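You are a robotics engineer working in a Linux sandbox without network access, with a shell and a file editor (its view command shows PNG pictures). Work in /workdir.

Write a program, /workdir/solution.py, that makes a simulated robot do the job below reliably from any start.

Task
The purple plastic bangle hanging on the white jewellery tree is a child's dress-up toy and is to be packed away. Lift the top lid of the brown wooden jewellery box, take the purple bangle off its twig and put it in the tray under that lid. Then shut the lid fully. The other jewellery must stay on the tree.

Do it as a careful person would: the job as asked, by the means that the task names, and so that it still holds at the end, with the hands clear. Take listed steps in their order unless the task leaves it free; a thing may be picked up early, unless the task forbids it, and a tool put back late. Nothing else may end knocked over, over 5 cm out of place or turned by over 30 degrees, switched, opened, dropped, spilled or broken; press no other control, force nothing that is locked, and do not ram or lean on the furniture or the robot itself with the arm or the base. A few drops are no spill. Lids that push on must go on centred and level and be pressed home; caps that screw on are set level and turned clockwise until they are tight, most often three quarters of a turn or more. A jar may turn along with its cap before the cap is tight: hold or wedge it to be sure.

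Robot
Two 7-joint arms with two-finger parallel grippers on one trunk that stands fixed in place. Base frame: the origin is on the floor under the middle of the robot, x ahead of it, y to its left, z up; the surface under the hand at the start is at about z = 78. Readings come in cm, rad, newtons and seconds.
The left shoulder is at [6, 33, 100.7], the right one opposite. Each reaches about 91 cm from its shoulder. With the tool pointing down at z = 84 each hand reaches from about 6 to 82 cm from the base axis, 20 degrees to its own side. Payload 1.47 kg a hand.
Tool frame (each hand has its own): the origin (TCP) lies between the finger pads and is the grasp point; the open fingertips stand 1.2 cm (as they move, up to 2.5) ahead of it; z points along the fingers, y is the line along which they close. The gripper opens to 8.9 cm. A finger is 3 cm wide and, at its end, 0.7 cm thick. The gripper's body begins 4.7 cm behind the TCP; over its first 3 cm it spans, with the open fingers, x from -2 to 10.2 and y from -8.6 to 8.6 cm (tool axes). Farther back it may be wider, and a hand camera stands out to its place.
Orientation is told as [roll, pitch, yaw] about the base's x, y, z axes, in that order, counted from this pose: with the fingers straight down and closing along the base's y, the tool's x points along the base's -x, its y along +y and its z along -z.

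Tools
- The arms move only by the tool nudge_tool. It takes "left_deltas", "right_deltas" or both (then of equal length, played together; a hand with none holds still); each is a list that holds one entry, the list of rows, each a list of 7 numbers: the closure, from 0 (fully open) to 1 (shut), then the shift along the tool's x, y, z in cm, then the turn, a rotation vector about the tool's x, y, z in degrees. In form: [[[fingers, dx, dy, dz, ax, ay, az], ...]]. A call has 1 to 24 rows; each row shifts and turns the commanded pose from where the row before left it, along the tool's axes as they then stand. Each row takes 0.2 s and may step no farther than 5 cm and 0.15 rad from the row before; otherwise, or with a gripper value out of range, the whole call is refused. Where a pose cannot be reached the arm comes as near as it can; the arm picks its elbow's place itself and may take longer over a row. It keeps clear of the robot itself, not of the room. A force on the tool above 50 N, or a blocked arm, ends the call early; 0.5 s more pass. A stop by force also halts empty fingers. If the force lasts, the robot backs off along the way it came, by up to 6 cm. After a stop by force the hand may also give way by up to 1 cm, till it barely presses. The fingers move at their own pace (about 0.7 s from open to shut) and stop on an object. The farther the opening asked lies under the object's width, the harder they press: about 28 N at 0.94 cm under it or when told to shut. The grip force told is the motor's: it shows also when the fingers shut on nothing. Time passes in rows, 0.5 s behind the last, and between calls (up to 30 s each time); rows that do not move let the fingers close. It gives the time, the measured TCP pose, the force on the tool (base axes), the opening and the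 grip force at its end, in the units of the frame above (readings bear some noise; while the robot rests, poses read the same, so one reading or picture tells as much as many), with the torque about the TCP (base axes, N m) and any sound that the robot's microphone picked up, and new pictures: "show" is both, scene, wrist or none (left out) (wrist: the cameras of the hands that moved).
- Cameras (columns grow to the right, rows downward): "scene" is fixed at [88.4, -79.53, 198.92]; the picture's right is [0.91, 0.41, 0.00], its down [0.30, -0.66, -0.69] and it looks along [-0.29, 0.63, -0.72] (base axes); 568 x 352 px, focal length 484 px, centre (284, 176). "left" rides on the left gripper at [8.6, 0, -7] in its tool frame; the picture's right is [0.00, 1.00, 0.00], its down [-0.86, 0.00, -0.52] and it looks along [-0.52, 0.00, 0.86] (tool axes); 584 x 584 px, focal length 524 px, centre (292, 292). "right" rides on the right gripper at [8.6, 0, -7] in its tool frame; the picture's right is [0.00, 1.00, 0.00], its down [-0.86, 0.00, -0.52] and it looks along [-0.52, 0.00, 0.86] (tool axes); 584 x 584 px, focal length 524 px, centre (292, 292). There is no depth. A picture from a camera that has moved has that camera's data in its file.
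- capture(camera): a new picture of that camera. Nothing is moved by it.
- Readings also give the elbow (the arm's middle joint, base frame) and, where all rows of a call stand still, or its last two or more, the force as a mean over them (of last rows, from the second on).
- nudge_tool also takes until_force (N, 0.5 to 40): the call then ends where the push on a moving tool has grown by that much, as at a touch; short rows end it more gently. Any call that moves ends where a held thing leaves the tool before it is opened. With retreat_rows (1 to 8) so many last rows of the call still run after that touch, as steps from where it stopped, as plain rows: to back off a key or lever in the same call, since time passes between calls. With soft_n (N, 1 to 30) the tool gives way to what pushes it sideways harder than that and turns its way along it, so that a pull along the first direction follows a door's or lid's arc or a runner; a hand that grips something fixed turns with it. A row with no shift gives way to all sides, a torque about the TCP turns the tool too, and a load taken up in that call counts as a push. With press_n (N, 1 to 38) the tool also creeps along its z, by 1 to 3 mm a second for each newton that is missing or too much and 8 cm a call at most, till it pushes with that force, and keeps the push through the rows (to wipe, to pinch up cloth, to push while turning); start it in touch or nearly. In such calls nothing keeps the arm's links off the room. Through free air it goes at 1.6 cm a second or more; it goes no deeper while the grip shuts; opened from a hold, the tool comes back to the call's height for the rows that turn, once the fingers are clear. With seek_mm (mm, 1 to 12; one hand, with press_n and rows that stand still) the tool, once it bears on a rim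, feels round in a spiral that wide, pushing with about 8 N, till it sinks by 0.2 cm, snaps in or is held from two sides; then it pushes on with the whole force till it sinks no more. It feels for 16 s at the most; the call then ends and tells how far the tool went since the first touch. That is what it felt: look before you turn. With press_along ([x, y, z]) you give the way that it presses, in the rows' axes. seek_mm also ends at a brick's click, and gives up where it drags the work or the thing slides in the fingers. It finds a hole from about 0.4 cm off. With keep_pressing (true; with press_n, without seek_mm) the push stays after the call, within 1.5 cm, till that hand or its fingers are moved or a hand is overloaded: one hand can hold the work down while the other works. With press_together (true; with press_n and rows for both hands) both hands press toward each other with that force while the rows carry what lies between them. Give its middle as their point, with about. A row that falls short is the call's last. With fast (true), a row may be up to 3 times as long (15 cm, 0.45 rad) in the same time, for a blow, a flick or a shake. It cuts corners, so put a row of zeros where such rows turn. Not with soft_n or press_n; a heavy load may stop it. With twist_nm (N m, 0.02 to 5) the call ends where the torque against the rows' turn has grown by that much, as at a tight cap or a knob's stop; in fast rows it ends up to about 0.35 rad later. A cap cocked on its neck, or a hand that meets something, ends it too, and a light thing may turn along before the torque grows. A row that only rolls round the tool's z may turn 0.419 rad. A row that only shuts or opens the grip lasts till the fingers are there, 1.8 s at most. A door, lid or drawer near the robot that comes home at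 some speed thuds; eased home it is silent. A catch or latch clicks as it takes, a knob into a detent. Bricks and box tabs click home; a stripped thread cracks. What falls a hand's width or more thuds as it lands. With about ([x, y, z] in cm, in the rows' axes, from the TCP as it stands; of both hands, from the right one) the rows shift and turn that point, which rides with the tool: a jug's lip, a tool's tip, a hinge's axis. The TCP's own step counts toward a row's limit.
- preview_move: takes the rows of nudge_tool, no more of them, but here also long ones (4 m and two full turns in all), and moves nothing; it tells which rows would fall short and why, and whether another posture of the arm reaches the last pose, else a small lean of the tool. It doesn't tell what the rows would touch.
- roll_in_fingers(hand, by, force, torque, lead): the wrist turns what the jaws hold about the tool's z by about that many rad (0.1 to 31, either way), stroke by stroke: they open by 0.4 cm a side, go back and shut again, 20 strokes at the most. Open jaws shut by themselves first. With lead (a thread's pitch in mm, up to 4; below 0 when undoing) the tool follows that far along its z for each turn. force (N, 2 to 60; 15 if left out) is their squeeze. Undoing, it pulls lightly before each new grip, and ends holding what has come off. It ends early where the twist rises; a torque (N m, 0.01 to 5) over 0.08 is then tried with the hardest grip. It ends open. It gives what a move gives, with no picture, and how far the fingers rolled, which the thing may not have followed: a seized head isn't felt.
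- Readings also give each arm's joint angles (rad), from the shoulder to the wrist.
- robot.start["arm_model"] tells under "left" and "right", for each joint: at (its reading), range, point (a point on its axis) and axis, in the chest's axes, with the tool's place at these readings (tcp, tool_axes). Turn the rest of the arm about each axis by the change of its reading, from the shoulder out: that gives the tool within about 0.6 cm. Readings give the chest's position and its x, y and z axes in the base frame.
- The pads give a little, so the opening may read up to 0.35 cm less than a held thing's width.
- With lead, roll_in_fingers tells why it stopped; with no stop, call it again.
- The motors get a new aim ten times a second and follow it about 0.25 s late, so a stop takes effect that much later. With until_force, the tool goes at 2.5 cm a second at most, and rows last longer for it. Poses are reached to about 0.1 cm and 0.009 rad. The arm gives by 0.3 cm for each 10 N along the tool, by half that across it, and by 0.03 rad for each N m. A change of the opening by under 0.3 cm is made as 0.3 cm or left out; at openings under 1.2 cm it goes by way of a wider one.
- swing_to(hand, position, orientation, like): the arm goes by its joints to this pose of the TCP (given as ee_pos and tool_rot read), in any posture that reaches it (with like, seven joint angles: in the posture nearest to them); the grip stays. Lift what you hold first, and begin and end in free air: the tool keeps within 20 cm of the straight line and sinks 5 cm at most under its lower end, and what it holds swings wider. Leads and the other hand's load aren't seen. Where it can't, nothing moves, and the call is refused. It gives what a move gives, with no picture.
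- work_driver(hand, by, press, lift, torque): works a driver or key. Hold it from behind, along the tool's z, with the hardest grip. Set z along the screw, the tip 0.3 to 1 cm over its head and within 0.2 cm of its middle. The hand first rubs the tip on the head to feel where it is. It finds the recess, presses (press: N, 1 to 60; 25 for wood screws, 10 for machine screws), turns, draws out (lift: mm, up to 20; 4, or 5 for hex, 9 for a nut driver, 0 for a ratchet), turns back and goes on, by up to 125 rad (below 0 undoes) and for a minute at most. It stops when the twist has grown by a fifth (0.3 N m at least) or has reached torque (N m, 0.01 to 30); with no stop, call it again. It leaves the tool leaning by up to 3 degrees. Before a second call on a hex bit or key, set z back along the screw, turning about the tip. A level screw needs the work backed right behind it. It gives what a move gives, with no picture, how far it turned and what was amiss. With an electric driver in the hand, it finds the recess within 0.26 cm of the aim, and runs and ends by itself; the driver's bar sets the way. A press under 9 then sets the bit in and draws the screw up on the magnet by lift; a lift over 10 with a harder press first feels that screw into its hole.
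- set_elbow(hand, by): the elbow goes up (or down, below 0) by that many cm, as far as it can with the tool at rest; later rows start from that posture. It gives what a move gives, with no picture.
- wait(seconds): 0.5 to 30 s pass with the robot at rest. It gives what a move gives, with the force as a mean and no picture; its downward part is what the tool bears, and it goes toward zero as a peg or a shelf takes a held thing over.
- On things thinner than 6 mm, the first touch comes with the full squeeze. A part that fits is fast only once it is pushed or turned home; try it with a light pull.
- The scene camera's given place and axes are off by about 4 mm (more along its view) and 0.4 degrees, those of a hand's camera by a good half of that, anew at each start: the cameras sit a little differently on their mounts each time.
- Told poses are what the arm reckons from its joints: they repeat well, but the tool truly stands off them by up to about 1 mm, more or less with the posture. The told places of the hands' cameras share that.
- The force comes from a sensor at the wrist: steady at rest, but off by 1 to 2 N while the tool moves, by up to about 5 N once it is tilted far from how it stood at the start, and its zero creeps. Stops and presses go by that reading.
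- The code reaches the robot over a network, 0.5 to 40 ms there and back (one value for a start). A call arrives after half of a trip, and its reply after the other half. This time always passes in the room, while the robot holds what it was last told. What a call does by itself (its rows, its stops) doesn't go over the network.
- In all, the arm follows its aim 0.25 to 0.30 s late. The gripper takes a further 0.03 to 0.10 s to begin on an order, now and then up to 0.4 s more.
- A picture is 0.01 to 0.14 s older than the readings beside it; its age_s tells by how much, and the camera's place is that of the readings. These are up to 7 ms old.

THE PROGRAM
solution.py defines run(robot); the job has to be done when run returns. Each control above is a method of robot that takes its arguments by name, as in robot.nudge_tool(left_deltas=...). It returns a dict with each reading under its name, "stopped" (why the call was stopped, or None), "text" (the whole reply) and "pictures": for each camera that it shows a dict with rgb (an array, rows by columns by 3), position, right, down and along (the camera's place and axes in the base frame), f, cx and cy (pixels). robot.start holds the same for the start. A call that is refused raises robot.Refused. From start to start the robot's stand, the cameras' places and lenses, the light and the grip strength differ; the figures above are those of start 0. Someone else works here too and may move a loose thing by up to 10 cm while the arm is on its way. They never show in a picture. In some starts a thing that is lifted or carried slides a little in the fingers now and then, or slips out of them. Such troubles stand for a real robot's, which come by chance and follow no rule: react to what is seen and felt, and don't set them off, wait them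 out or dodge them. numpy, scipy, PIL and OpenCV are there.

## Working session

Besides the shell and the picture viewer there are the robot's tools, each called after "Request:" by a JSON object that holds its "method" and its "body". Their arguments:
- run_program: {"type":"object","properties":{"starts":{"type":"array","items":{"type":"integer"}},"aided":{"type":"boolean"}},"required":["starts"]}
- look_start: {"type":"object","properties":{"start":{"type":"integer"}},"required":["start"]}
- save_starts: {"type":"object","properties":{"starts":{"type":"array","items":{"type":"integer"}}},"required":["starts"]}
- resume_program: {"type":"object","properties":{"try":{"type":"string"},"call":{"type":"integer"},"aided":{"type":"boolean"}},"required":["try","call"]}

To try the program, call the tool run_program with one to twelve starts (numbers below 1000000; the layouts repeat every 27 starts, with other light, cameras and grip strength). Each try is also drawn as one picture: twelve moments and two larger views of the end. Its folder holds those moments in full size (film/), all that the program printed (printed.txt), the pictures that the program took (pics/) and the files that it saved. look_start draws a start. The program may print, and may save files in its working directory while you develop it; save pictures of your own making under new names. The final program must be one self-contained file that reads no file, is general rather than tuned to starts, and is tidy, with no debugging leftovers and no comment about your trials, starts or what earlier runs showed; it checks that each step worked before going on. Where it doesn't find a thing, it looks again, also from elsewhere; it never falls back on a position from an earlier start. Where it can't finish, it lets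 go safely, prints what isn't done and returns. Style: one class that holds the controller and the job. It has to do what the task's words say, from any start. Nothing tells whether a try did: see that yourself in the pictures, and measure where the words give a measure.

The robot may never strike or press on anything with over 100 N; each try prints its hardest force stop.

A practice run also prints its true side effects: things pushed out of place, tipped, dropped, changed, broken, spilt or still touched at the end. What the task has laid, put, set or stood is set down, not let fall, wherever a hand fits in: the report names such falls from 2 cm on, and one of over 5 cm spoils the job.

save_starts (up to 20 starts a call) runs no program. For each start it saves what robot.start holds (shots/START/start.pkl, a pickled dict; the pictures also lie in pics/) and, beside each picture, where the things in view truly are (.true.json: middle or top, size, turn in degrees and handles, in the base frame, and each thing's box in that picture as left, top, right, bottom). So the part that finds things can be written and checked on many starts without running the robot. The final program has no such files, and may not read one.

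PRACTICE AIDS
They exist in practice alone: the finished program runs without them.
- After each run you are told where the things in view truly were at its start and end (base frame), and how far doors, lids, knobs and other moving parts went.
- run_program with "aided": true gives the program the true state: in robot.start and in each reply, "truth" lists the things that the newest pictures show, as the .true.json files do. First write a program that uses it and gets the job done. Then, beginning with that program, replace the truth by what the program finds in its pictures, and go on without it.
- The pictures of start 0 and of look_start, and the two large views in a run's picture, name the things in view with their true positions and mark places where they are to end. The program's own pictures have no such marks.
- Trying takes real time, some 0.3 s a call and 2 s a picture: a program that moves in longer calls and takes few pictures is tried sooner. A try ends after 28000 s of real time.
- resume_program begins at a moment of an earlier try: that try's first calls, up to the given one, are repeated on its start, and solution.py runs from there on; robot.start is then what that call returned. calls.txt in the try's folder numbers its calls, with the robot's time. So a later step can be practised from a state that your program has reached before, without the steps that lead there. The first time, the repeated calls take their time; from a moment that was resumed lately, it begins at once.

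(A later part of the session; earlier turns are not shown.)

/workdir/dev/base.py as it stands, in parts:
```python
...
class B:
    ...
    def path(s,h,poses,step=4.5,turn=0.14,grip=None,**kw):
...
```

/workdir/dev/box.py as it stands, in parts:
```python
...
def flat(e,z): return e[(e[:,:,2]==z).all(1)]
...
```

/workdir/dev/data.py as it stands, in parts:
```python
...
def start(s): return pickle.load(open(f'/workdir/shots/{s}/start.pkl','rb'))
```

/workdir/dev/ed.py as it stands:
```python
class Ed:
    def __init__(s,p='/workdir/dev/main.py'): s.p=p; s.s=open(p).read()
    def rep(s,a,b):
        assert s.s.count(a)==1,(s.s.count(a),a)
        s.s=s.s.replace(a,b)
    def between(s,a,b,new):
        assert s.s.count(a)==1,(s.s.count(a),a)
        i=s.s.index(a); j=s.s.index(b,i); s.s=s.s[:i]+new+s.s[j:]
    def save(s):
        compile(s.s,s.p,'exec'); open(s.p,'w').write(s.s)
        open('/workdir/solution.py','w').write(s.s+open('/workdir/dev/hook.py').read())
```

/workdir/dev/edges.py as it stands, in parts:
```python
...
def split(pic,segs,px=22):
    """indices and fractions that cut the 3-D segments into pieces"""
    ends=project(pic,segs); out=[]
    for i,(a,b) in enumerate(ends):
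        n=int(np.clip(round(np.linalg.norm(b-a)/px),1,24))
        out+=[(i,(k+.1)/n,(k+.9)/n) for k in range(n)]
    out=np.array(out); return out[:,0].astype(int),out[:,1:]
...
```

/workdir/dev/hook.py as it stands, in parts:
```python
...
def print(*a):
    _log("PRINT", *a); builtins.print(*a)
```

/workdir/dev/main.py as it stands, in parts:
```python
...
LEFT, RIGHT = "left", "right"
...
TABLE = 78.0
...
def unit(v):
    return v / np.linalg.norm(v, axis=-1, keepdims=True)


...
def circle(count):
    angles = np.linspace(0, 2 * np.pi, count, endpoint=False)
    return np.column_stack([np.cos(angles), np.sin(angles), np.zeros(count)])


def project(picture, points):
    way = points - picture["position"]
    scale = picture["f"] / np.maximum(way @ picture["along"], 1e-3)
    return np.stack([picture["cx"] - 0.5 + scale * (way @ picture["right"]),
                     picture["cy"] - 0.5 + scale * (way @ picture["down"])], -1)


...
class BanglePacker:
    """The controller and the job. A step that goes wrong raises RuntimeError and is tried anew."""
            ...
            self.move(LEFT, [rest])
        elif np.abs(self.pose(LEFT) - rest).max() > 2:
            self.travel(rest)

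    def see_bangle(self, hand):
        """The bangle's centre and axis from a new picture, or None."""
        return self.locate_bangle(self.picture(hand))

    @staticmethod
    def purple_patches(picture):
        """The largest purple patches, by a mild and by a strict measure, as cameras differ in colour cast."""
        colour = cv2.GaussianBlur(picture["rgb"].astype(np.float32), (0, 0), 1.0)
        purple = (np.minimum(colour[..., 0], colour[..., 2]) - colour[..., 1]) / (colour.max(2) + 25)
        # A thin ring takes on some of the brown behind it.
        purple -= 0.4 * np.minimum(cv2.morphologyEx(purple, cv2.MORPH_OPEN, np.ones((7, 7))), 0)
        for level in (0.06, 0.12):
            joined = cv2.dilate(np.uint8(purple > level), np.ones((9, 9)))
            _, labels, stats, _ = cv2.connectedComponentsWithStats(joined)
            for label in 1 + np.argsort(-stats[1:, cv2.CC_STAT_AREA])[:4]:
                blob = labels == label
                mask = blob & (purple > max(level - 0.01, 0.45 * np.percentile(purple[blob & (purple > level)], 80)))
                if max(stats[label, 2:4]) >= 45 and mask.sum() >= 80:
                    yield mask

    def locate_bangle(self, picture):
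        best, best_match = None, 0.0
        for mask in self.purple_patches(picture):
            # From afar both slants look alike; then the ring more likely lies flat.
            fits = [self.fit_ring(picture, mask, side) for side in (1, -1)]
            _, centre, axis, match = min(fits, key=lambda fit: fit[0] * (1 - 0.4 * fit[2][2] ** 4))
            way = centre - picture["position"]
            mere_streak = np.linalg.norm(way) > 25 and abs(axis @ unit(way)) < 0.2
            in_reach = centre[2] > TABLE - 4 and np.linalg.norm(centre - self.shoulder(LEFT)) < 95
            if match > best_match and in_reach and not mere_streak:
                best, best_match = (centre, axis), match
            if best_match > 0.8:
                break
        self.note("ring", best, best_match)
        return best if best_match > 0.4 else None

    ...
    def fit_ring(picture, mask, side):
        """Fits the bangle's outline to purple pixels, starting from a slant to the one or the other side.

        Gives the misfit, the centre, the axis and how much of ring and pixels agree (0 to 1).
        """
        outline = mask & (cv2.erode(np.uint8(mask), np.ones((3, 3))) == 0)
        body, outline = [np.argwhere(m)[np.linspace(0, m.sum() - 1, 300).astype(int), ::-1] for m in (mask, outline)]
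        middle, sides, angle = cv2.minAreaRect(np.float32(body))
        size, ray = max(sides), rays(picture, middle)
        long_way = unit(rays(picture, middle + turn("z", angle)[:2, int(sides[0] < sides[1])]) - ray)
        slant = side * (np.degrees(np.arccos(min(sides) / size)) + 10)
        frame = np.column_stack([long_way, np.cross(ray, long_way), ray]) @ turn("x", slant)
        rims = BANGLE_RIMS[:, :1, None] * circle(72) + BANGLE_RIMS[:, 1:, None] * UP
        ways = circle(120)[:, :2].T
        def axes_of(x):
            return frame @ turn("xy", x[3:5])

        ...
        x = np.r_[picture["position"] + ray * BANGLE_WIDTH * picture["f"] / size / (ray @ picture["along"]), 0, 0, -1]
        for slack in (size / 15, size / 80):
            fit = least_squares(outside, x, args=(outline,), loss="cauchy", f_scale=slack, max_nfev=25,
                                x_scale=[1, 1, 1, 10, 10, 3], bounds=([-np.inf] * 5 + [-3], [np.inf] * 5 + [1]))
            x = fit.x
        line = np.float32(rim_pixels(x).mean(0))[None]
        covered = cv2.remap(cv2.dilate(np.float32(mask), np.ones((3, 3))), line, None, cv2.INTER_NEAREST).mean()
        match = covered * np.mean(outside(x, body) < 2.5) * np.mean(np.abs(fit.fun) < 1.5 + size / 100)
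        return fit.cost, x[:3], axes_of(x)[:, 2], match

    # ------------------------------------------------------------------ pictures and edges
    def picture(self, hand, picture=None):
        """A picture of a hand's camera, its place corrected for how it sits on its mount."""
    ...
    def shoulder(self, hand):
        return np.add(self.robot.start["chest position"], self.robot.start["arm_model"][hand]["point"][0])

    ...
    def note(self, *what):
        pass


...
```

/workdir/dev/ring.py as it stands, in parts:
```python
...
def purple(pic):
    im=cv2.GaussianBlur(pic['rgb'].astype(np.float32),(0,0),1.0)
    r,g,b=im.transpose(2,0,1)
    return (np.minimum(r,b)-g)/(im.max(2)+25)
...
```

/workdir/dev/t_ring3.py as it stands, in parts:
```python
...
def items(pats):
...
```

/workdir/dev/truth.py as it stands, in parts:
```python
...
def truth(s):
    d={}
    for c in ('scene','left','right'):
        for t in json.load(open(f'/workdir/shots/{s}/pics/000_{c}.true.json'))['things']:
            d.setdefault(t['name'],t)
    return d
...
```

View /tmp/v.png

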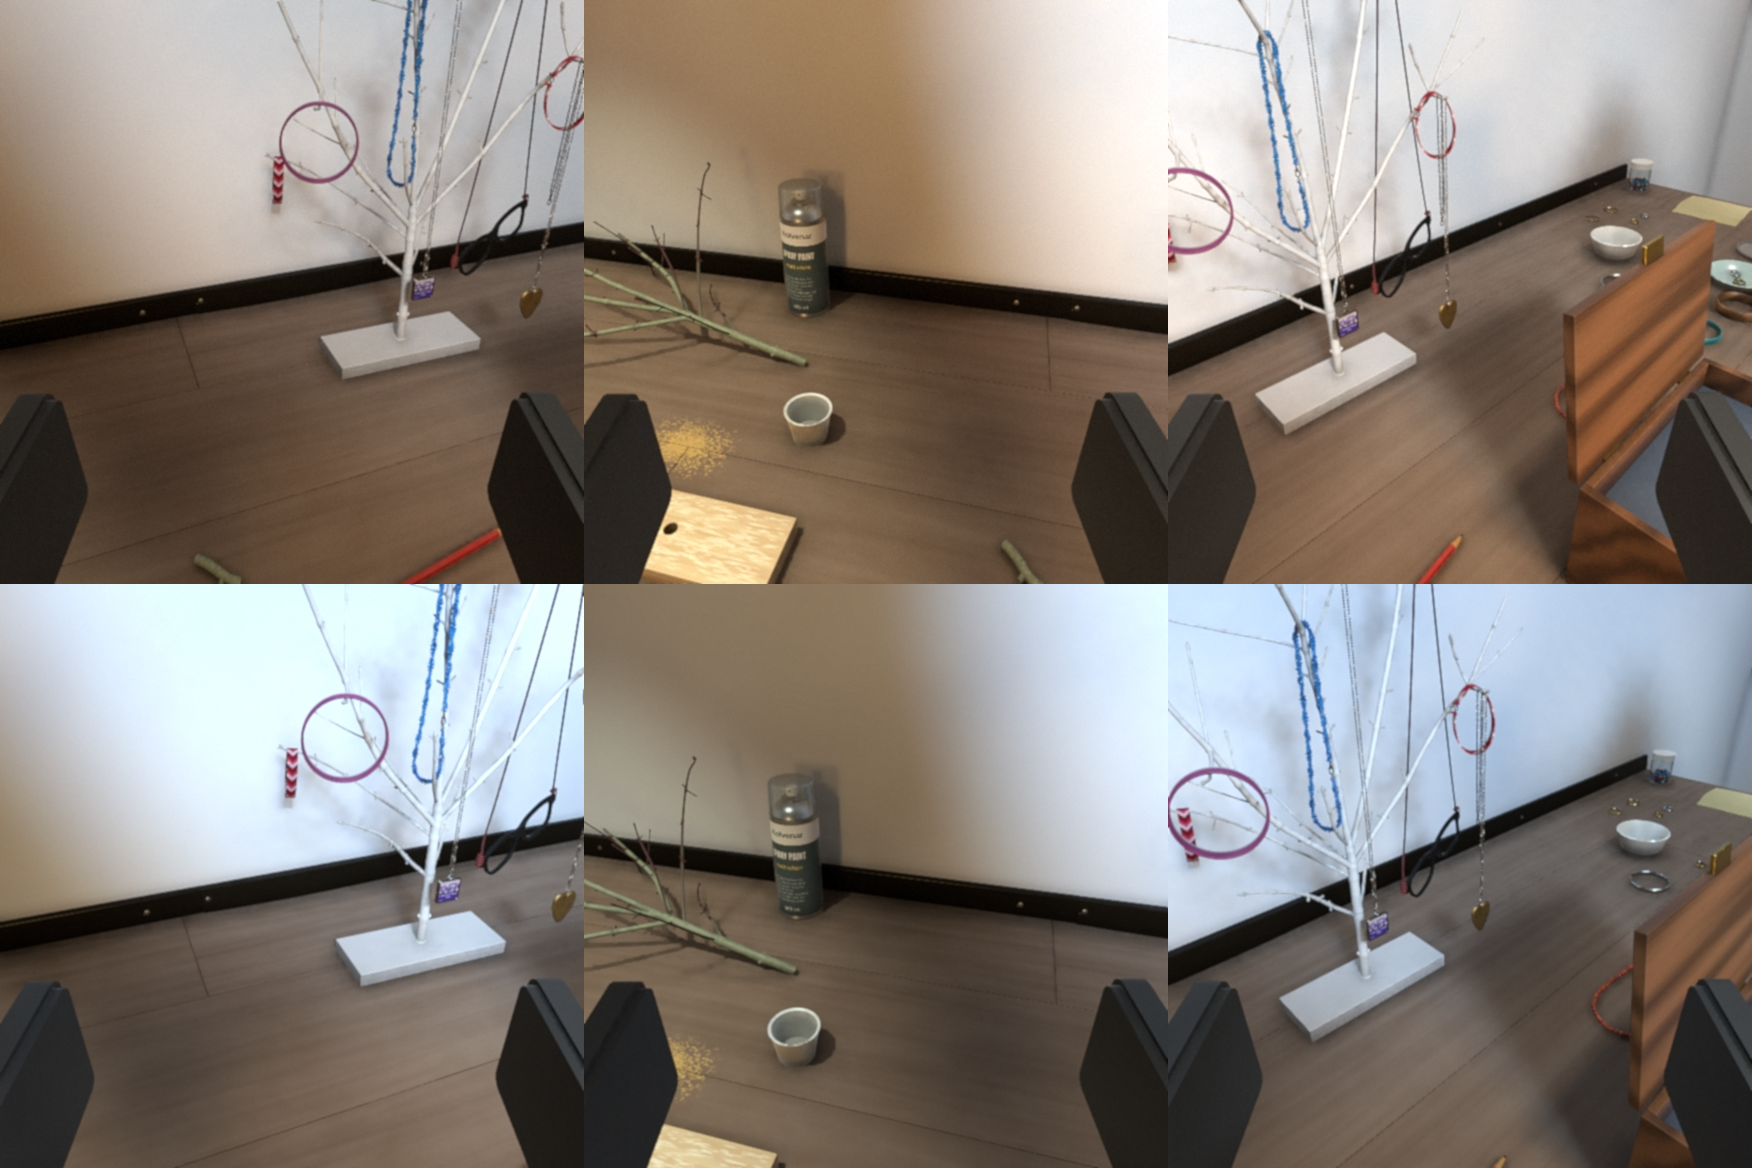

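```bash
cd /workdir && cat > /tmp/chk2.py <<'E'
import sys,json,glob,numpy as np,pickle,cv2
from PIL import Image
sys.path.insert(0,'/workdir'); import solution as S
class R: pass
r=R(); r.start=pickle.load(open('/workdir/shots/1/start.pkl','rb'))
P=S.BanglePacker(r)
def load(f):
    j=json.load(open(f[:-4]+'.json'))
    p={k:(np.array(v) if isinstance(v,list) else v) for k,v in j.items()}
    p['rgb']=np.array(Image.open(f).convert('RGB')); return p
out=[]
for s in range(40,52):
    f=sorted(glob.glob(f'/workdir/runs/020_start{s}/pics/*_left.png'))[1]; p=load(f)
    row=[]
    for m in P.purple_patches(p):
        fits=[P.fit_ring(p,m,side) for side in (1,-1)]
        c=min(fits,key=lambda fit: fit[0]*(1-0.4*fit[2][2]**4))
        row.append((int(m.sum()),round(c[3],2),np.round(c[1],1).tolist()))
        if s in (46,47): out.append(cv2.resize(np.uint8(m[60:260,240:440])*255,None,fx=2,fy=2))
    print(s,row)
Image.fromarray(np.hstack(out)).save('/tmp/v.png')
E
python3 /tmp/chk2.py; cat dev/t_ring3.py
```

```text
40 [(847, np.float64(0.85), [86.9, 12.1, 109.2]), (306, np.float64(0.47), [87.1, 12.0, 109.2]), (192, np.float64(0.32), [87.2, 12.0, 109.1])]
41 [(1085, np.float64(0.91), [82.6, 11.4, 109.1]), (801, np.float64(0.96), [82.7, 11.3, 109.1])]
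42 [(1083, np.float64(0.98), [82.4, 16.3, 108.9]), (880, np.float64(1.0), [82.5, 16.3, 108.8])]
43 [(1103, np.float64(0.81), [87.3, 11.7, 109.2]), (731, np.float64(0.94), [87.4, 11.7, 109.2])]
44 [(1321, np.float64(0.82), [81.9, 11.6, 109.1]), (1008, np.float64(0.99), [82.1, 11.5, 109.0])]
45 [(969, np.float64(0.93), [82.0, 16.7, 109.1]), (392, np.float64(0.47), [82.0, 16.7, 109.2]), (256, np.float64(0.32), [82.1, 16.6, 109.0])]
46 [(426, np.float64(0.13), [82.4, 14.2, 108.8]), (263, np.float64(0.36), [89.3, 11.2, 109.0]), (128, np.float64(0.35), [104.2, 5.1, 100.9])]
47 [(1339, np.float64(0.19), [75.4, 15.6, 111.0]), (653, np.float64(0.17), [75.0, 15.6, 109.9]), (272, np.float64(0.35), [82.1, 11.7, 108.9])]
48 [(1176, np.float64(0.83), [82.4, 11.8, 109.3]), (816, np.float64(0.93), [82.5, 11.7, 109.3])]
49 [(1222, np.float64(0.82), [82.8, 12.0, 108.9]), (892, np.float64(0.96), [82.7, 12.1, 108.8])]
50 [(1260, np.float64(0.86), [82.5, 11.5, 108.9]), (991, np.float64(0.97), [82.5, 11.5, 108.9])]
51 [(1139, np.float64(0.83), [82.2, 11.6, 109.2]), (443, np.float64(0.5), [82.6, 11.4, 109.2]), (301, np.float64(0.39), [82.9, 11.2, 109.1])]
import sys,time; sys.path.insert(0,'/workdir/dev')
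from t_box3 import *
from multiprocessing import Pool
cv2.setNumThreads(1)
def items(pats):
    for pat in pats:
      for d in sorted(glob.glob('/workdir/runs/'+pat)):
        try: L=open(d+'/log.txt').read().split('\n')
        except OSError: continue
        ring=[(float(l.split()[0])) for l in L if ' ring ' in l and 'PRINT' not in l]
        B=[(float(l.split()[0]),np.array(nums(l.split(' B ')[1])[:3])) for l in L if ' B [' in l]
        mounts=[np.array(nums(l.split('mount')[1])[:3]) for l in L if ' mount ' in l]
        caps=iter([nums(l)[1] for l in open(d+'/calls.txt') if 'capture' in l])
        for f in sorted(glob.glob(d+'/pics/*.png')):
            n,hand=f.split('/')[-1][:-4].split('_')
            if hand=='scene': continue
            t=0 if n=='000' else next(caps)
            c=min(B,key=lambda b:abs(b[0]-t))[1]
            if hand=='left' and n!='000': yield f[:-4],hand,mounts[hand=='left'],c
def one(a):
    f,hand,mount,c=a; r=Fake(); r.p=load(f); b=M.BanglePacker(r); b.reading={hand+'_finger_gap':8.88}; b.mount[hand]=mount
    p=b.picture(hand); out=[]; px=M.project(p,c); inview=(px>20).all() and (px<564).all() and (c-p['position'])@p['along']>3
    for power in POW:
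        q=dict(p); q['rgb']=np.clip(p['rgb']*np.array(power[1]),0,255); b=__import__(power[0]).BanglePacker(r)
        m=[]; b.note=lambda *a: m.append(a[2]); s=b.locate_bangle(q)
        out.append((np.nan if s is None else np.linalg.norm(s[0]-c)/np.linalg.norm(c-p['position'])*30, m[-1]))
    return f[14:],inview,np.linalg.norm(c-p['position']),np.array(out)
POW=eval(sys.argv[1])
if __name__=='__main__':
    I=list(items(sys.argv[2:]))
    with Pool(2) as P: R=P.map(one,I)
    pickle.dump(R,open('/tmp/ring3.pkl','wb'))
    E=np.array([r[3][:,0] for r in R]); V=np.array([r[1] for r in R])
    print(len(R),'in view',V.sum(),'good',(E<1.5).sum(0),'rough',((E>=1.5)&(E<5)).sum(0),'false',(E>=5).sum(0),'max',np.nanmax(np.where(E<1.5,E,0),0),'median err',np.nanmedian(E[np.isfinite(E).all(1)],0))
    for r in [r for r in R if (r[3][:,0]>=5).any() or (r[3][0,0]<5 and not (r[3][:,0]<5).all())][:12]: print(r[0],r[1],round(r[2]),r[3].ravel())
```

View /tmp/v.png

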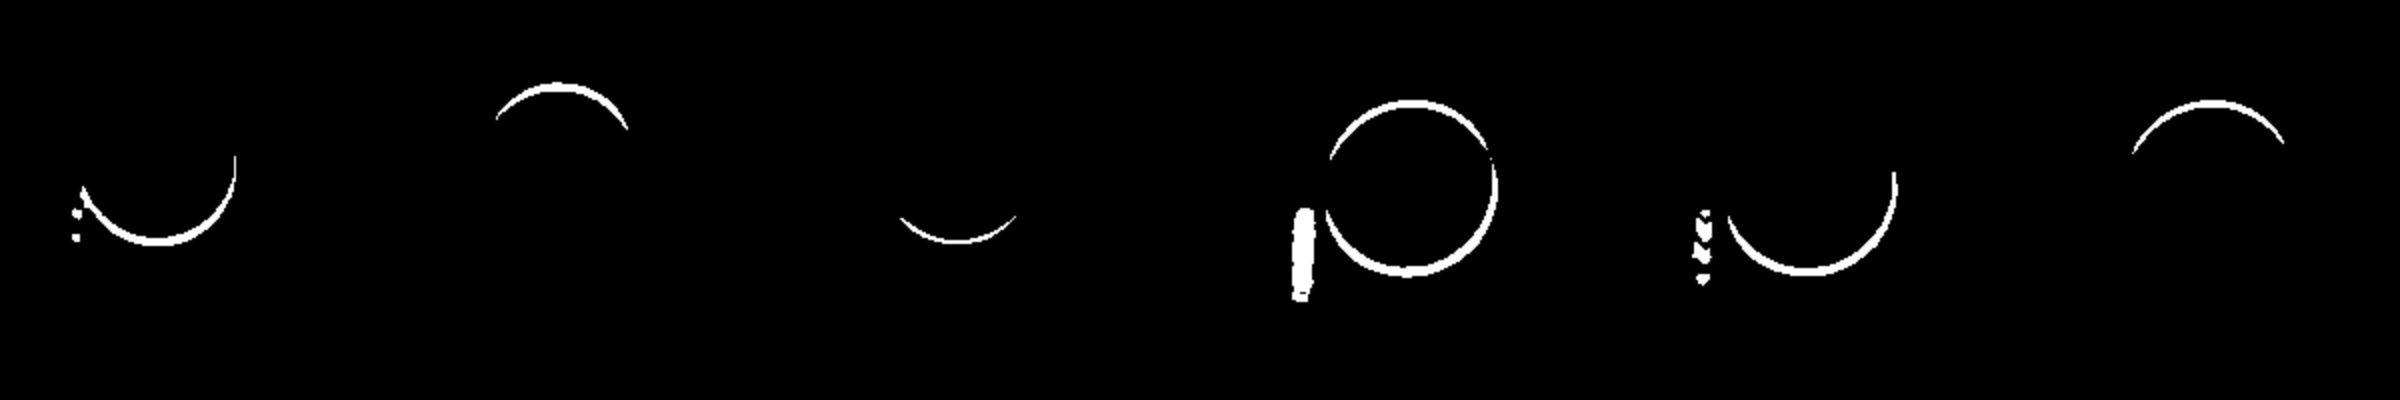

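```bash
cd /workdir/dev && cp main.py main_v4.py && cat > /tmp/e.py <<'E'
import sys; sys.path.insert(0,'/workdir/dev')
from ed import Ed
e=Ed()
e.rep('''        """The largest purple patches, by a mild and by a strict measure, as cameras differ in colour cast."""
''','''        """The largest purple patches, by a mild and by a strict measure, as cameras differ in colour cast.

        Yields each patch, and with it all the pixels that are as purple.
        """
''')
e.rep('''                mask = blob & (purple > max(level - 0.01, 0.45 * np.percentile(purple[blob & (purple > level)], 80)))
                if max(stats[label, 2:4]) >= 45 and mask.sum() >= 80:
                    yield mask
''','''                alike = purple > max(level - 0.01, 0.45 * np.percentile(purple[blob & (purple > level)], 80))
                if max(stats[label, 2:4]) >= 45 and (blob & alike).sum() >= 80:
                    yield blob & alike, alike
''')
e.rep('''        for mask in self.purple_patches(picture):
            # From afar both slants look alike; then the ring more likely lies flat.
            fits = [self.fit_ring(picture, mask, side) for side in (1, -1)]
            _, centre, axis, match = min(fits, key=lambda fit: fit[0] * (1 - 0.4 * fit[2][2] ** 4))
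''','''        for patch, alike in self.purple_patches(picture):
            centre, axis, match, line = self.fit_ring(picture, patch)
            if 0.15 < match < 0.6:  # the patch may be just one arc of the ring
                band = cv2.polylines(np.zeros(alike.shape, np.uint8), np.int32(line), True, 1,
                                     int(np.clip(np.ptp(line, axis=1).max() / 5, 1, 100)))
                if (alike & (band > 0) & ~patch).sum() >= 40:
                    centre, axis, match, line = max((centre, axis, match, line), self.fit_ring(picture, alike & (band > 0)), key=lambda fit: fit[2])
''')
e.rep('''    @staticmethod
    def fit_ring(picture, mask, side):
''','''    def fit_ring(self, picture, mask):
        # From afar both slants look alike; then the ring more likely lies flat.
        fits = [self.fit_slanted_ring(picture, mask, side) for side in (1, -1)]
        return min(fits, key=lambda fit: fit[0] * (1 - 0.4 * fit[2][2] ** 4))[1:]

    @staticmethod
    def fit_slanted_ring(picture, mask, side):
''')
e.rep('''        return fit.cost, x[:3], axes_of(x)[:, 2], match
''','''        return fit.cost, x[:3], axes_of(x)[:, 2], match, line
''')
compile(e.s,'m','exec'); open('/workdir/dev/try_a.py','w').write(e.s)
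E
python3 /tmp/e.py; cat > t_hang.py <<'E'
"""All left pictures of the hanging bangle (any run), under colour casts, against the start truth."""
import sys,glob,json,pickle,numpy as np,cv2,importlib
from PIL import Image
from multiprocessing import Pool
sys.path.insert(0,'/workdir/dev'); cv2.setNumThreads(1)
class R: pass
r=R(); r.start=pickle.load(open('/workdir/shots/1/start.pkl','rb'))
TR=np.array([(82.4,16.7,109),(87.4,11.7,109),(82.4,11.7,109)])
MODS=sys.argv[1].split(','); CASTS=eval(sys.argv[2])
def load(f):
    j=json.load(open(f[:-4]+'.json'))
    p={k:(np.array(v) if isinstance(v,list) else v) for k,v in j.items()}
    p['rgb']=np.array(Image.open(f).convert('RGB')); return p
def one(f):
    p=load(f); out=[]
    for m in MODS:
        for c in CASTS:
            q=dict(p); q['rgb']=np.clip(p['rgb']*np.array(c),0,255); b=importlib.import_module(m).BanglePacker(r)
            mm=[]; b.note=lambda *a: mm.append(a[2]); s=b.locate_bangle(q)
            out.append((np.nan if s is None else np.linalg.norm(s[0]-TR,axis=1).min(), mm[-1]))
    return f[14:],np.array(out).reshape(len(MODS),len(CASTS),2)
if __name__=='__main__':
    F=[]
    for pat in sys.argv[3:]:
        for f in sorted(glob.glob(f'/workdir/runs/{pat}/pics/*_left.json')):
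            j=json.load(open(f))
            if np.linalg.norm(np.array(j['position'])-(43.1,30.5,120.2))<0.8 and int(f.split('/')[-1][:3])<27: F.append(f[:-5]+'.png')
    with Pool(2) as P: res=P.map(one,F)
    E=np.array([x[1][...,0] for x in res]); M=np.array([x[1][...,1] for x in res])
    for i,m in enumerate(MODS):
        print(m,len(F),'good',(E[:,i]<1.5).sum(0),'rough',((E[:,i]>=1.5)&(E[:,i]<5)).sum(0),'false',(E[:,i]>=5).sum(0),'none',np.isnan(E[:,i]).sum(0),'min match',np.round(M[:,i].min(0),2),'p10',np.round(np.percentile(M[:,i],10,axis=0),2))
    for f,o in [x for x in res if not (x[1][-1,:,0]<1.5).all()][:10]: print(f,np.round(o[-1].ravel(),2))
E
time python3 t_hang.py main_v4,try_a "[(1,1,1),(1.08,1,0.9),(0.92,1,1.1),(1.04,0.96,1.04)]" '012_*' '014_*' '015_*' '019_*' '020_*'
```

```text
main_v4 33 good [31 28 29 32] rough [0 2 0 0] false [0 0 0 1] none [2 3 4 0] min match [0.35 0.36 0.15 0.43] p10 [0.81 0.41 0.37 0.65]
try_a 33 good [33 29 30 32] rough [0 4 0 0] false [0 0 0 1] none [0 0 3 0] min match [0.69 0.56 0.15 0.64] p10 [0.81 0.76 0.48 0.78]
012_start33/pics/025_left.png [0.47 0.88 1.59 0.78 0.43 0.89 0.47 0.97]
015_start0/pics/025_left.png [0.48 0.84 1.6  0.72 0.32 0.92 1.42 0.88]
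019_start2/pics/025_left.png [0.58 0.9  1.85 0.86 0.55 0.87 0.46 0.87]
019_start6/pics/025_left.png [0.4  1.   1.7  0.97 0.48 0.78 0.48 0.88]
020_start47/pics/025_left.png [ 0.49  0.8   0.58  0.8   0.62  0.8  27.21  0.64]
020_start48/pics/025_left.png [0.3  0.83 0.31 0.85  nan 0.17 0.31 0.94]
020_start49/pics/025_left.png [0.51 0.82 0.59 0.92  nan 0.15 0.51 0.99]
020_start50/pics/025_left.png [0.27 0.86 0.28 0.95  nan 0.17 0.28 0.89]
real	0m38.758s
user	1m13.649s
sys	0m0.957s
```

```bash
cd /workdir/dev && cat > /tmp/col.py <<'E'
import sys,json,glob,numpy as np,pickle,cv2
from PIL import Image
sys.path.insert(0,'/workdir/dev'); import try_a as S
class R: pass
r=R(); r.start=pickle.load(open('/workdir/shots/1/start.pkl','rb'))
P=S.BanglePacker(r)
def load(f):
    j=json.load(open(f[:-4]+'.json'))
    p={k:(np.array(v) if isinstance(v,list) else v) for k,v in j.items()}
    p['rgb']=np.array(Image.open(f).convert('RGB')); return p
for s in range(40,52):
    f=sorted(glob.glob(f'/workdir/runs/020_start{s}/pics/*_left.png'))[1]; p=load(f)
    c,a=P.locate_bangle(p); px=S.project(p,c); rad=3.55*p['f']/((c-p['position'])@p['along'])
    col=cv2.GaussianBlur(p['rgb'].astype(np.float32),(0,0),1.0)
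    pur=(np.minimum(col[...,0],col[...,2])-col[...,1])/(col.max(2)+25)
    y,x=np.indices(pur.shape); d=np.hypot(x-px[0],y-px[1])
    ring=(pur>0.06)&(abs(d-rad)<5); red=(pur>0.04)&(d>rad+8)&(col[...,0]>col[...,2])
    h=(col[...,2]-col[...,1])/np.maximum(col[...,0]-col[...,1],1)
    print(s,'ring',np.median(col[ring],0).round(),np.percentile(h[ring],[10,50,90]).round(2),'red',red.sum(),np.median(col[red],0).round(),np.percentile(h[red],[10,50,90]).round(2),'purp',np.percentile(pur[ring],80).round(2),np.percentile(pur[red],80).round(2))
E
python3 /tmp/col.py
```

```text
40 ring [113.  75.  92.] [0.36 0.45 0.5 ] red 267 [104.  46.  55.] [0.09 0.12 0.86] purp 0.16 0.09
41 ring [135.  83. 106.] [0.35 0.44 0.5 ] red 503 [123.  65.  75.] [0.1  0.14 0.79] purp 0.18 0.1
42 ring [128.  78. 102.] [0.38 0.48 0.53] red 210 [113.  49.  57.] [0.08 0.11 0.8 ] purp 0.19 0.09
43 ring [134.  97. 117.] [0.46 0.59 0.72] red 765 [129.  96. 103.] [0.12 0.21 0.8 ] purp 0.18 0.07
44 ring [161. 114. 143.] [0.55 0.63 0.76] red 818 [145. 118. 128.] [0.15 0.24 0.87] purp 0.21 0.08
45 ring [131.  80. 101.] [0.3  0.4  0.47] red 194 [117.  68.  78.] [0.08 0.55 0.91] purp 0.17 0.13
46 ring [135.  97. 113.] [0.31 0.41 0.46] red 170 [117.  67.  78.] [0.09 0.52 0.93] purp 0.12 0.12
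47 ring [155. 125. 165.] [1.05 1.35 2.04] red 580 [146.  95. 111.] [0.23 0.38 0.75] purp 0.22 0.12
48 ring [147. 104. 129.] [0.5  0.59 0.67] red 427 [137.  72.  82.] [0.13 0.16 0.66] purp 0.19 0.09
49 ring [150. 107. 131.] [0.51 0.59 0.68] red 800 [138. 106. 115.] [0.14 0.21 0.88] purp 0.19 0.08
50 ring [149. 105. 131.] [0.53 0.63 0.75] red 798 [132. 104. 112.] [0.14 0.22 0.86] purp 0.21 0.08
51 ring [166. 113. 139.] [0.4  0.5  0.57] red 519 [155.  87. 100.] [0.11 0.17 0.88] purp 0.18 0.09
```

```bash
cd /workdir/dev && sed -e 's/for level in (0.06, 0.12):/for level, join in ((0.06, 9), (0.12, 9), (0.12, 1)):/' -e 's/np.ones((9, 9)))$/np.ones((join, join)))/' try_a.py > try_b.py && sed -e 's/for level in (0.06, 0.12):/for level, join in ((0.06, 9), (0.12, 3)):/' -e 's/np.ones((9, 9)))$/np.ones((join, join)))/' try_a.py > try_c.py && sed -e 's/for level in (0.06, 0.12):/for level, join in ((0.06, 9), (0.12, 9), (0.18, 3)):/' -e 's/np.ones((9, 9)))$/np.ones((join, join)))/' try_a.py > try_d.py && diff try_a.py try_b.py; time python3 t_hang.py try_c,try_d,try_b "[(1,1,1),(1.08,1,0.9),(0.92,1,1.1),(1.04,0.96,1.04)]" '012_*' '014_*' '015_*' '019_*' '020_*'
```

```text
663,664c663,664
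<         for level in (0.06, 0.12):
<             joined = cv2.dilate(np.uint8(purple > level), np.ones((9, 9)))
---
>         for level, join in ((0.06, 9), (0.12, 9), (0.12, 1)):
>             joined = cv2.dilate(np.uint8(purple > level), np.ones((join, join)))
try_c 33 good [33 29 32 33] rough [0 4 0 0] false [0 0 0 0] none [0 0 1 0] min match [0.69 0.56 0.15 0.78] p10 [0.81 0.76 0.76 0.88]
try_d 33 good [33 29 33 33] rough [0 4 0 0] false [0 0 0 0] none [0 0 0 0] min match [0.69 0.56 0.76 0.78] p10 [0.81 0.76 0.8  0.87]
try_b 33 good [33 29 33 33] rough [0 4 0 0] false [0 0 0 0] none [0 0 0 0] min match [0.69 0.56 0.59 0.78] p10 [0.81 0.76 0.79 0.86]
012_start33/pics/025_left.png [0.47 0.88 1.59 0.78 0.43 0.89 0.47 0.97]
015_start0/pics/025_left.png [0.48 0.84 1.6  0.72 0.32 0.92 1.42 0.88]
019_start2/pics/025_left.png [0.58 0.9  1.85 0.86 0.55 0.87 0.46 0.87]
019_start6/pics/025_left.png [0.4  1.   1.7  0.97 0.48 0.87 0.48 0.88]
real	1m1.875s
user	1m58.537s
sys	0m0.166s
```

```bash
cd /workdir/dev && cat > /tmp/e.py <<'E'
import sys; sys.path.insert(0,'/workdir/dev')
from ed import Ed
e=Ed()
e.between('''    @staticmethod
    def purple_patches(picture):''','''        outline = mask & (cv2.erode''','''    @staticmethod
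    def purple_patches(picture):
        """The largest purple patches, by mild and by strict measures, as cameras differ in colour cast.

        Yields each patch together with all the pixels that are as purple.
        """
        colour = cv2.GaussianBlur(picture["rgb"].astype(np.float32), (0, 0), 1.0)
        purple = (np.minimum(colour[..., 0], colour[..., 2]) - colour[..., 1]) / (colour.max(2) + 25)
        # A thin ring takes on some of the brown behind it.
        purple -= 0.4 * np.minimum(cv2.morphologyEx(purple, cv2.MORPH_OPEN, np.ones((7, 7))), 0)
        for level, bridge in ((0.06, 9), (0.12, 9), (0.18, 3)):
            joined = cv2.dilate(np.uint8(purple > level), np.ones((bridge, bridge)))
            _, labels, stats, _ = cv2.connectedComponentsWithStats(joined)
            for label in 1 + np.argsort(-stats[1:, cv2.CC_STAT_AREA])[:4]:
                blob = labels == label
                alike = purple > max(level - 0.01, 0.45 * np.percentile(purple[blob & (purple > level)], 80))
                if max(stats[label, 2:4]) >= 45 and (blob & alike).sum() >= 80:
                    yield blob & alike, alike

    def locate_bangle(self, picture):
        best, best_match = None, 0.0
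        for patch, alike in self.purple_patches(picture):
            match, centre, axis = self.ring_through(picture, patch, alike)
            way = centre - picture["position"]
            mere_streak = np.linalg.norm(way) > 25 and abs(axis @ unit(way)) < 0.2
            in_reach = centre[2] > TABLE - 4 and np.linalg.norm(centre - self.shoulder(LEFT)) < 95
            if match > best_match and in_reach and not mere_streak:
                best, best_match = (centre, axis), match
            if best_match > 0.8:
                break
        self.note("ring", best, best_match)
        return best if best_match > 0.4 else None

    def ring_through(self, picture, patch, alike):
        """The match, centre and axis of the ring that the patch shows, or of which it is one arc."""
        def fitted(mask):
            # From afar both slants look alike; then the ring more likely lies flat.
            fits = [self.fit_ring(picture, mask, side) for side in (1, -1)]
            return min(fits, key=lambda fit: fit[0] * (1 - 0.4 * fit[3][2] ** 4))[1:]

        fit = fitted(patch)
        if 0.15 < fit[0] < 0.6:
            width = int(np.clip(np.ptp(fit[3], axis=1).max() / 5, 1, 100))
            whole = alike & (cv2.polylines(np.zeros(alike.shape, np.uint8), np.int32(fit[3]), True, 1, width) > 0)
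            if (whole & ~patch).sum() >= 40:
                fit = max(fit, fitted(whole), key=lambda fit: fit[0])
        return fit[:3]

    @staticmethod
    def fit_ring(picture, mask, side):
        """Fits the bangle's outline to purple pixels, starting from a slant to the one or the other side.

        Gives the misfit, how much of ring and pixels agree (0 to 1), the centre, the axis and the ring's image.
        """
''')
e.rep('''        return fit.cost, x[:3], axes_of(x)[:, 2], match
''','''        return fit.cost, match, x[:3], axes_of(x)[:, 2], line
''')
compile(e.s,'m','exec'); open('/workdir/dev/try_e.py','w').write(e.s)
E
python3 /tmp/e.py
cat > t_neg.py <<'E'
"""Pictures of the tree with the purple bangle painted out: nothing should be found."""
import sys,glob,json,pickle,numpy as np,cv2,importlib
from PIL import Image
from multiprocessing import Pool
sys.path.insert(0,'/workdir/dev'); cv2.setNumThreads(1)
import try_e as S
class R: pass
r=R(); r.start=pickle.load(open('/workdir/shots/1/start.pkl','rb'))
MODS=sys.argv[1].split(','); CASTS=eval(sys.argv[2])
def load(f):
    j=json.load(open(f[:-4]+'.json'))
    p={k:(np.array(v) if isinstance(v,list) else v) for k,v in j.items()}
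    p['rgb']=np.array(Image.open(f).convert('RGB')); return p
def one(f):
    p=load(f); s=S.BanglePacker(r).locate_bangle(p); out=[]
    if s is not None:
        c,a=s; u=S.unit(np.cross(a,[0.1,0.2,1])); v=np.cross(a,u); t=np.linspace(0,6.3,90)[:,None]
        m=np.zeros((584,584),np.uint8)
        for h in (-0.7,0,0.7): cv2.polylines(m,np.int32(S.project(p,c+h*a+3.5*(np.cos(t)*u+np.sin(t)*v)))[None],True,255,int(420/np.linalg.norm(c-p['position']))+3)
        p['rgb']=cv2.inpaint(p['rgb'],m,3,cv2.INPAINT_TELEA)
    for m in MODS:
        for c in CASTS:
            q=dict(p); q['rgb']=np.clip(p['rgb']*np.array(c),0,255); b=importlib.import_module(m).BanglePacker(r)
            mm=[]; b.note=lambda *a: mm.append(a[1:]); s=b.locate_bangle(q)
            out.append((mm[-1][1],*(np.zeros(3) if mm[-1][0] is None else mm[-1][0][0])))
    return f[14:],np.array(out).reshape(len(MODS),len(CASTS),4)
if __name__=='__main__':
    F=[]
    for pat in sys.argv[3:]:
        for f in sorted(glob.glob(f'/workdir/runs/{pat}/pics/*_left.json')):
            j=json.load(open(f))
            if j['position'][2]>115 and j['position'][0]<68 and j['along'][2]>-0.6 and not f.endswith('000_left.json'): F.append(f[:-5]+'.png')
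    with Pool(2) as P: res=P.map(one,F)
    M=np.array([x[1][...,0] for x in res])
    for i,m in enumerate(MODS): print(m,len(F),'false',(M[:,i]>0.4).sum(0),'max',M[:,i].max(0).round(2))
    for f,o in [x for x in res if (x[1][-1,:,0]>0.4).any()][:12]: print(f,o[-1,:,0].round(2),o[-1,o[-1,:,0].argmax(),1:].round(1))
E
time python3 t_neg.py main_v4,try_e "[(1,1,1),(1.08,1,0.9),(0.92,1,1.1),(1.04,0.96,1.04)]" '016_*' '017_*' '018_*' '020_*'
```

```text
main_v4 76 false [ 1  0 13  9] max [0.55 0.   0.73 0.65]
try_e 76 false [ 2  0 13 26] max [0.55 0.   0.73 0.74]
016_start1/pics/044_left.png [0.   0.   0.   0.41] [ 80.9   2.9 111.2]
016_start4/pics/042_left.png [0.41 0.   0.31 0.51] [ 88.4  17.6 119.1]
016_start4/pics/045_left.png [0.   0.   0.06 0.43] [ 83.1   0.4 109.7]
016_start5/pics/041_left.png [0.   0.   0.38 0.49] [66.7 10.4 99.6]
016_start6/pics/042_left.png [0.   0.   0.29 0.44] [ 80.9 -10.2 111.7]
016_start6/pics/045_left.png [0.   0.   0.   0.57] [ 98.7  24.  100.1]
016_start7/pics/025_left.png [0.   0.   0.5  0.69] [81.1 -0.1 90.4]
016_start7/pics/029_left.png [0.   0.   0.73 0.6 ] [ 84.9 -14.4 112.4]
016_start7/pics/032_left.png [0.   0.   0.3  0.62] [79.5  1.1 92.2]
016_start7/pics/051_left.png [0.   0.   0.46 0.64] [82.3 -1.  89.4]
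017_start2/pics/025_left.png [0.   0.   0.   0.56] [ 72.   23.1 118.6]
017_start2/pics/028_left.png [0.   0.   0.   0.51] [ 88.4 -10.7 108.3]
real	1m15.584s
user	2m15.336s
sys	0m2.061s
```

```bash
cd /workdir/dev && python3 t_neg.py try_e "[(1,1,1)]" '016_*' '017_*' '018_*' '020_*'; cat > /tmp/show.py <<'E'
import sys; sys.argv=['x','try_e','[]']+sys.argv[1:]
sys.path.insert(0,'/workdir/dev')
from t_neg import *
ims=[]
for a in sys.argv[3:]:
    f,c=a.split(':'); p=load('/workdir/runs/'+f); s=S.BanglePacker(r).locate_bangle(p)
    if s is not None and not f.startswith('016_start4/pics/042'):
        cc,a=s; u=S.unit(np.cross(a,[0.1,0.2,1])); v=np.cross(a,u); t=np.linspace(0,6.3,90)[:,None]
        m=np.zeros((584,584),np.uint8)
        for h in (-0.7,0,0.7): cv2.polylines(m,np.int32(S.project(p,cc+h*a+3.5*(np.cos(t)*u+np.sin(t)*v)))[None],True,255,int(420/np.linalg.norm(cc-p['position']))+3)
        p['rgb']=cv2.inpaint(p['rgb'],m,3,cv2.INPAINT_TELEA)
    p['rgb']=np.uint8(np.clip(p['rgb']*np.array(eval(c)),0,255)); s=S.BanglePacker(r).locate_bangle(p); im=p['rgb'].copy()
    if s is not None:
        cc,a=s; u=S.unit(np.cross(a,[0.1,0.2,1])); v=np.cross(a,u); t=np.linspace(0,6.3,30)[:,None]
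        for q in np.int32(S.project(p,cc+3.5*(np.cos(t)*u+np.sin(t)*v))): cv2.circle(im,tuple(int(x) for x in q),1,(0,255,0),-1)
    ims.append(im)
while len(ims)%3: ims.append(ims[0]*0)
Image.fromarray(np.vstack([np.hstack(ims[i:i+3]) for i in range(0,len(ims),3)])).save('/tmp/v.png')
E
python3 /tmp/show.py 016_start4/pics/042_left.png:1,1,1 016_start7/pics/029_left.png:0.92,1,1.1 016_start7/pics/025_left.png:1.04,0.96,1.04 016_start6/pics/045_left.png:1.04,0.96,1.04 017_start2/pics/025_left.png:1.04,0.96,1.04 016_start5/pics/041_left.png:1.04,0.96,1.04
```

```text
try_e 76 false [2] max [0.55]
016_start4/pics/042_left.png [0.41] [ 73.7   1.3 110.2]
020_start47/pics/029_left.png [0.55] [ 81.  -14.6 111.8]
```

View /tmp/v.png

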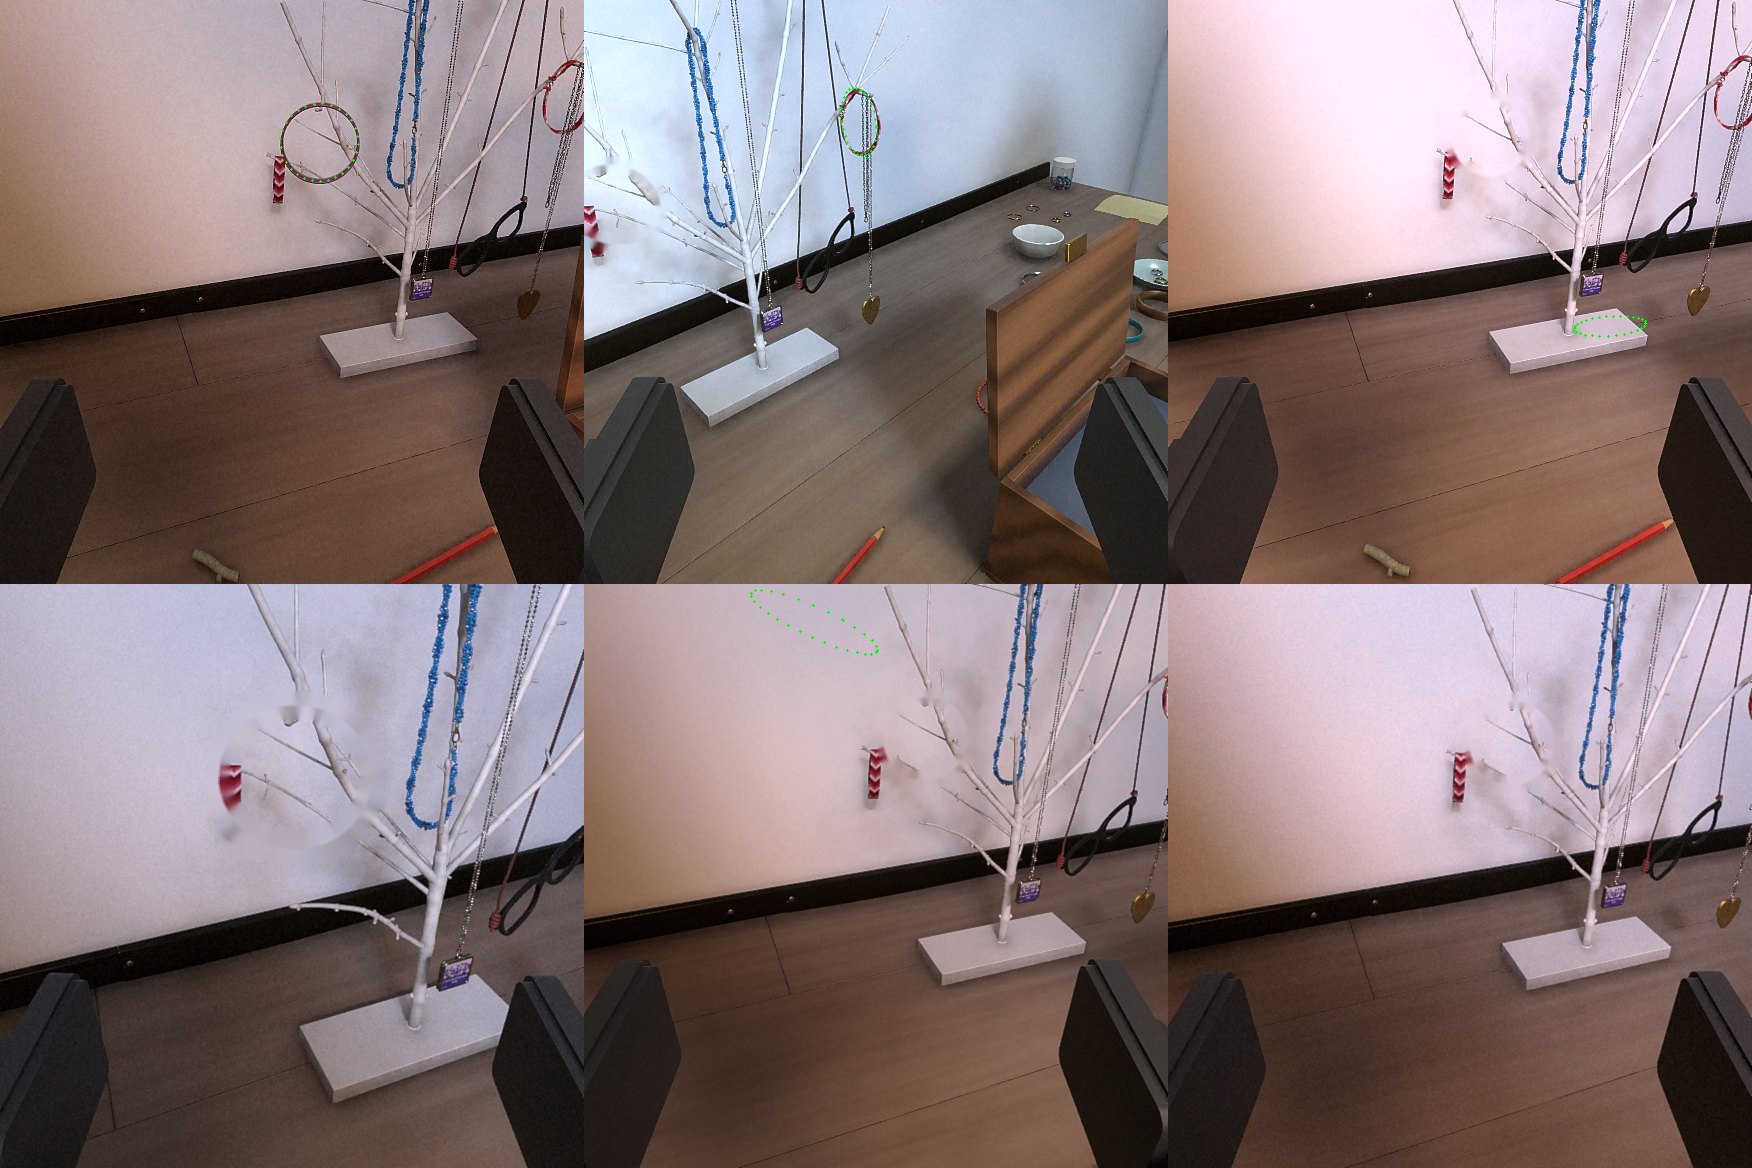

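```bash
cd /workdir/dev && cat > /tmp/wb.py <<'E'
import sys; sys.argv=['x','try_e','[]']
sys.path.insert(0,'/workdir/dev')
from t_neg import *
def one(f):
    p=load(f); s=S.BanglePacker(r).locate_bangle(p)
    if s is None: return None
    col=cv2.GaussianBlur(p['rgb'].astype(np.float32),(0,0),1.0)
    fing=np.median(np.vstack([col[470:560,5:40].reshape(-1,3),col[470:560,-40:-5].reshape(-1,3)]),0)
    y,x=np.indices(col.shape[:2])
    def core(c,rad,kind):
        px=S.project(p,c); z=(c-p['position'])@p['along']; d=np.hypot(x-px[0],y-px[1])<rad*p['f']/z
        m=(np.minimum(col[...,0],col[...,2])-col[...,1])/(col.max(2)+25) if kind else (col[...,0]-col[...,1])/(col.max(2)+25)
        if d.sum()<1500 or z<3: return np.full(3,np.nan)
        t=np.percentile(m[d],96); 
        if not kind and t<0.25: return np.full(3,np.nan)
        return np.median(col[d&(m>=t)],0)
    return f[14:],fing,core(s[0],4.0,1),(core(s[0]+(-1.0,-26.4,2.8),4.5,0) if s[0][2]>105 and s[0][0]>78 else np.full(3,np.nan)),s[0]
if __name__=='__main__':
    F=[f for pat in ('012_*','016_*','017_*','018_*','019_*','020_*','00[6-9]_*','01[01]_*') for f in sorted(glob.glob(f'/workdir/runs/{pat}/pics/*t.png')) if '000_' not in f]
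    F=[f for f in F if 'left' in f or int(f.split('/')[-1][:3])>50]
    print(len(F))
    with Pool(2) as P: res=[x for x in P.map(one,F) if x]
    pickle.dump(res,open('/tmp/wb.pkl','wb'))
E
time python3 /tmp/wb.py; cat > /tmp/wb2.py <<'E'
import pickle,numpy as np
res=pickle.load(open('/tmp/wb.pkl','rb'))
F=np.array([x[1] for x in res]);P=np.array([x[2] for x in res]);Rd=np.array([x[3] for x in res]);C=np.array([x[4] for x in res]); L=np.array(['left' in x[0] for x in res])
print('finger',np.percentile(F,[1,50,99],axis=0).round()); print('log r/g,b/g',np.percentile(np.log(F[:,[0,2]]/F[:,1:2]),[0,5,50,95,100],axis=0).round(2).T)
for k in (0,0.5,0.75,1):
    W=(F/F[:,1:2])**k
    def hue(c): c=c/W; return (c[:,2]-c[:,1])/(c[:,0]-c[:,1])
    def sat(c): c=c/W; return (np.minimum(c[:,2],c[:,0])-c[:,1])/(c.max(1)+25)
    hang=C[:,2]>105
    q=[0,2,50,98,100]
    print(k,'hang hue',np.nanpercentile(hue(P)[hang&L],q).round(2),'left other',np.nanpercentile(hue(P)[~hang&L],q).round(2),'right',np.nanpercentile(hue(P)[~L],q).round(2),'red',np.isfinite(Rd[:,0]).sum(),np.nanpercentile(hue(Rd),q).round(2))
    print('   sat',np.nanpercentile(sat(P),q).round(2),'red',np.nanpercentile(sat(Rd),q).round(2))
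E
python3 /tmp/wb2.py
```

```text
805
finger [[ 23.  20.  17.]
 [ 45.  40.  36.]
 [152. 118.  85.]]
log r/g,b/g [[-0.08  0.01  0.12  0.24  0.31]
 [-0.39 -0.25 -0.09  0.03  0.07]]
0 hang hue [0.29 0.39 0.55 0.75 1.11] left other [0.08 0.1  0.45 0.75 0.78] right [0.27 0.33 0.45 0.64 0.68] red 47 [-0.03 -0.01  0.06  0.16  0.17]
   sat [0.03 0.12 0.22 0.32 0.37] red [-0.01 -0.    0.03  0.07  0.08]
0.5 hang hue [0.39 0.48 0.73 0.94 1.11] left other [0.27 0.3  0.65 0.97 1.01] right [0.36 0.39 0.52 1.05 1.18] red 47 [0.12 0.12 0.17 0.25 0.26]
   sat [0.1  0.16 0.26 0.41 0.46] red [0.04 0.04 0.06 0.09 0.09]
0.75 hang hue [0.44 0.52 0.82 1.14 1.3 ] left other [0.38 0.42 0.76 1.21 1.25] right [0.36 0.42 0.55 1.41 1.59] red 47 [0.18 0.18 0.24 0.33 0.39]
   sat [0.14 0.17 0.28 0.43 0.47] red [0.07 0.07 0.09 0.1  0.1 ]
1 hang hue [0.5  0.57 0.94 1.47 1.81] left other [0.45 0.58 0.88 1.56 1.69] right [0.35 0.44 0.58 1.94 2.33] red 47 [0.21 0.24 0.34 0.51 0.56]
   sat [0.15 0.18 0.28 0.41 0.44] red [0.09 0.09 0.11 0.13 0.13]
real	1m2.346s
user	1m58.226s
sys	0m2.590s
```

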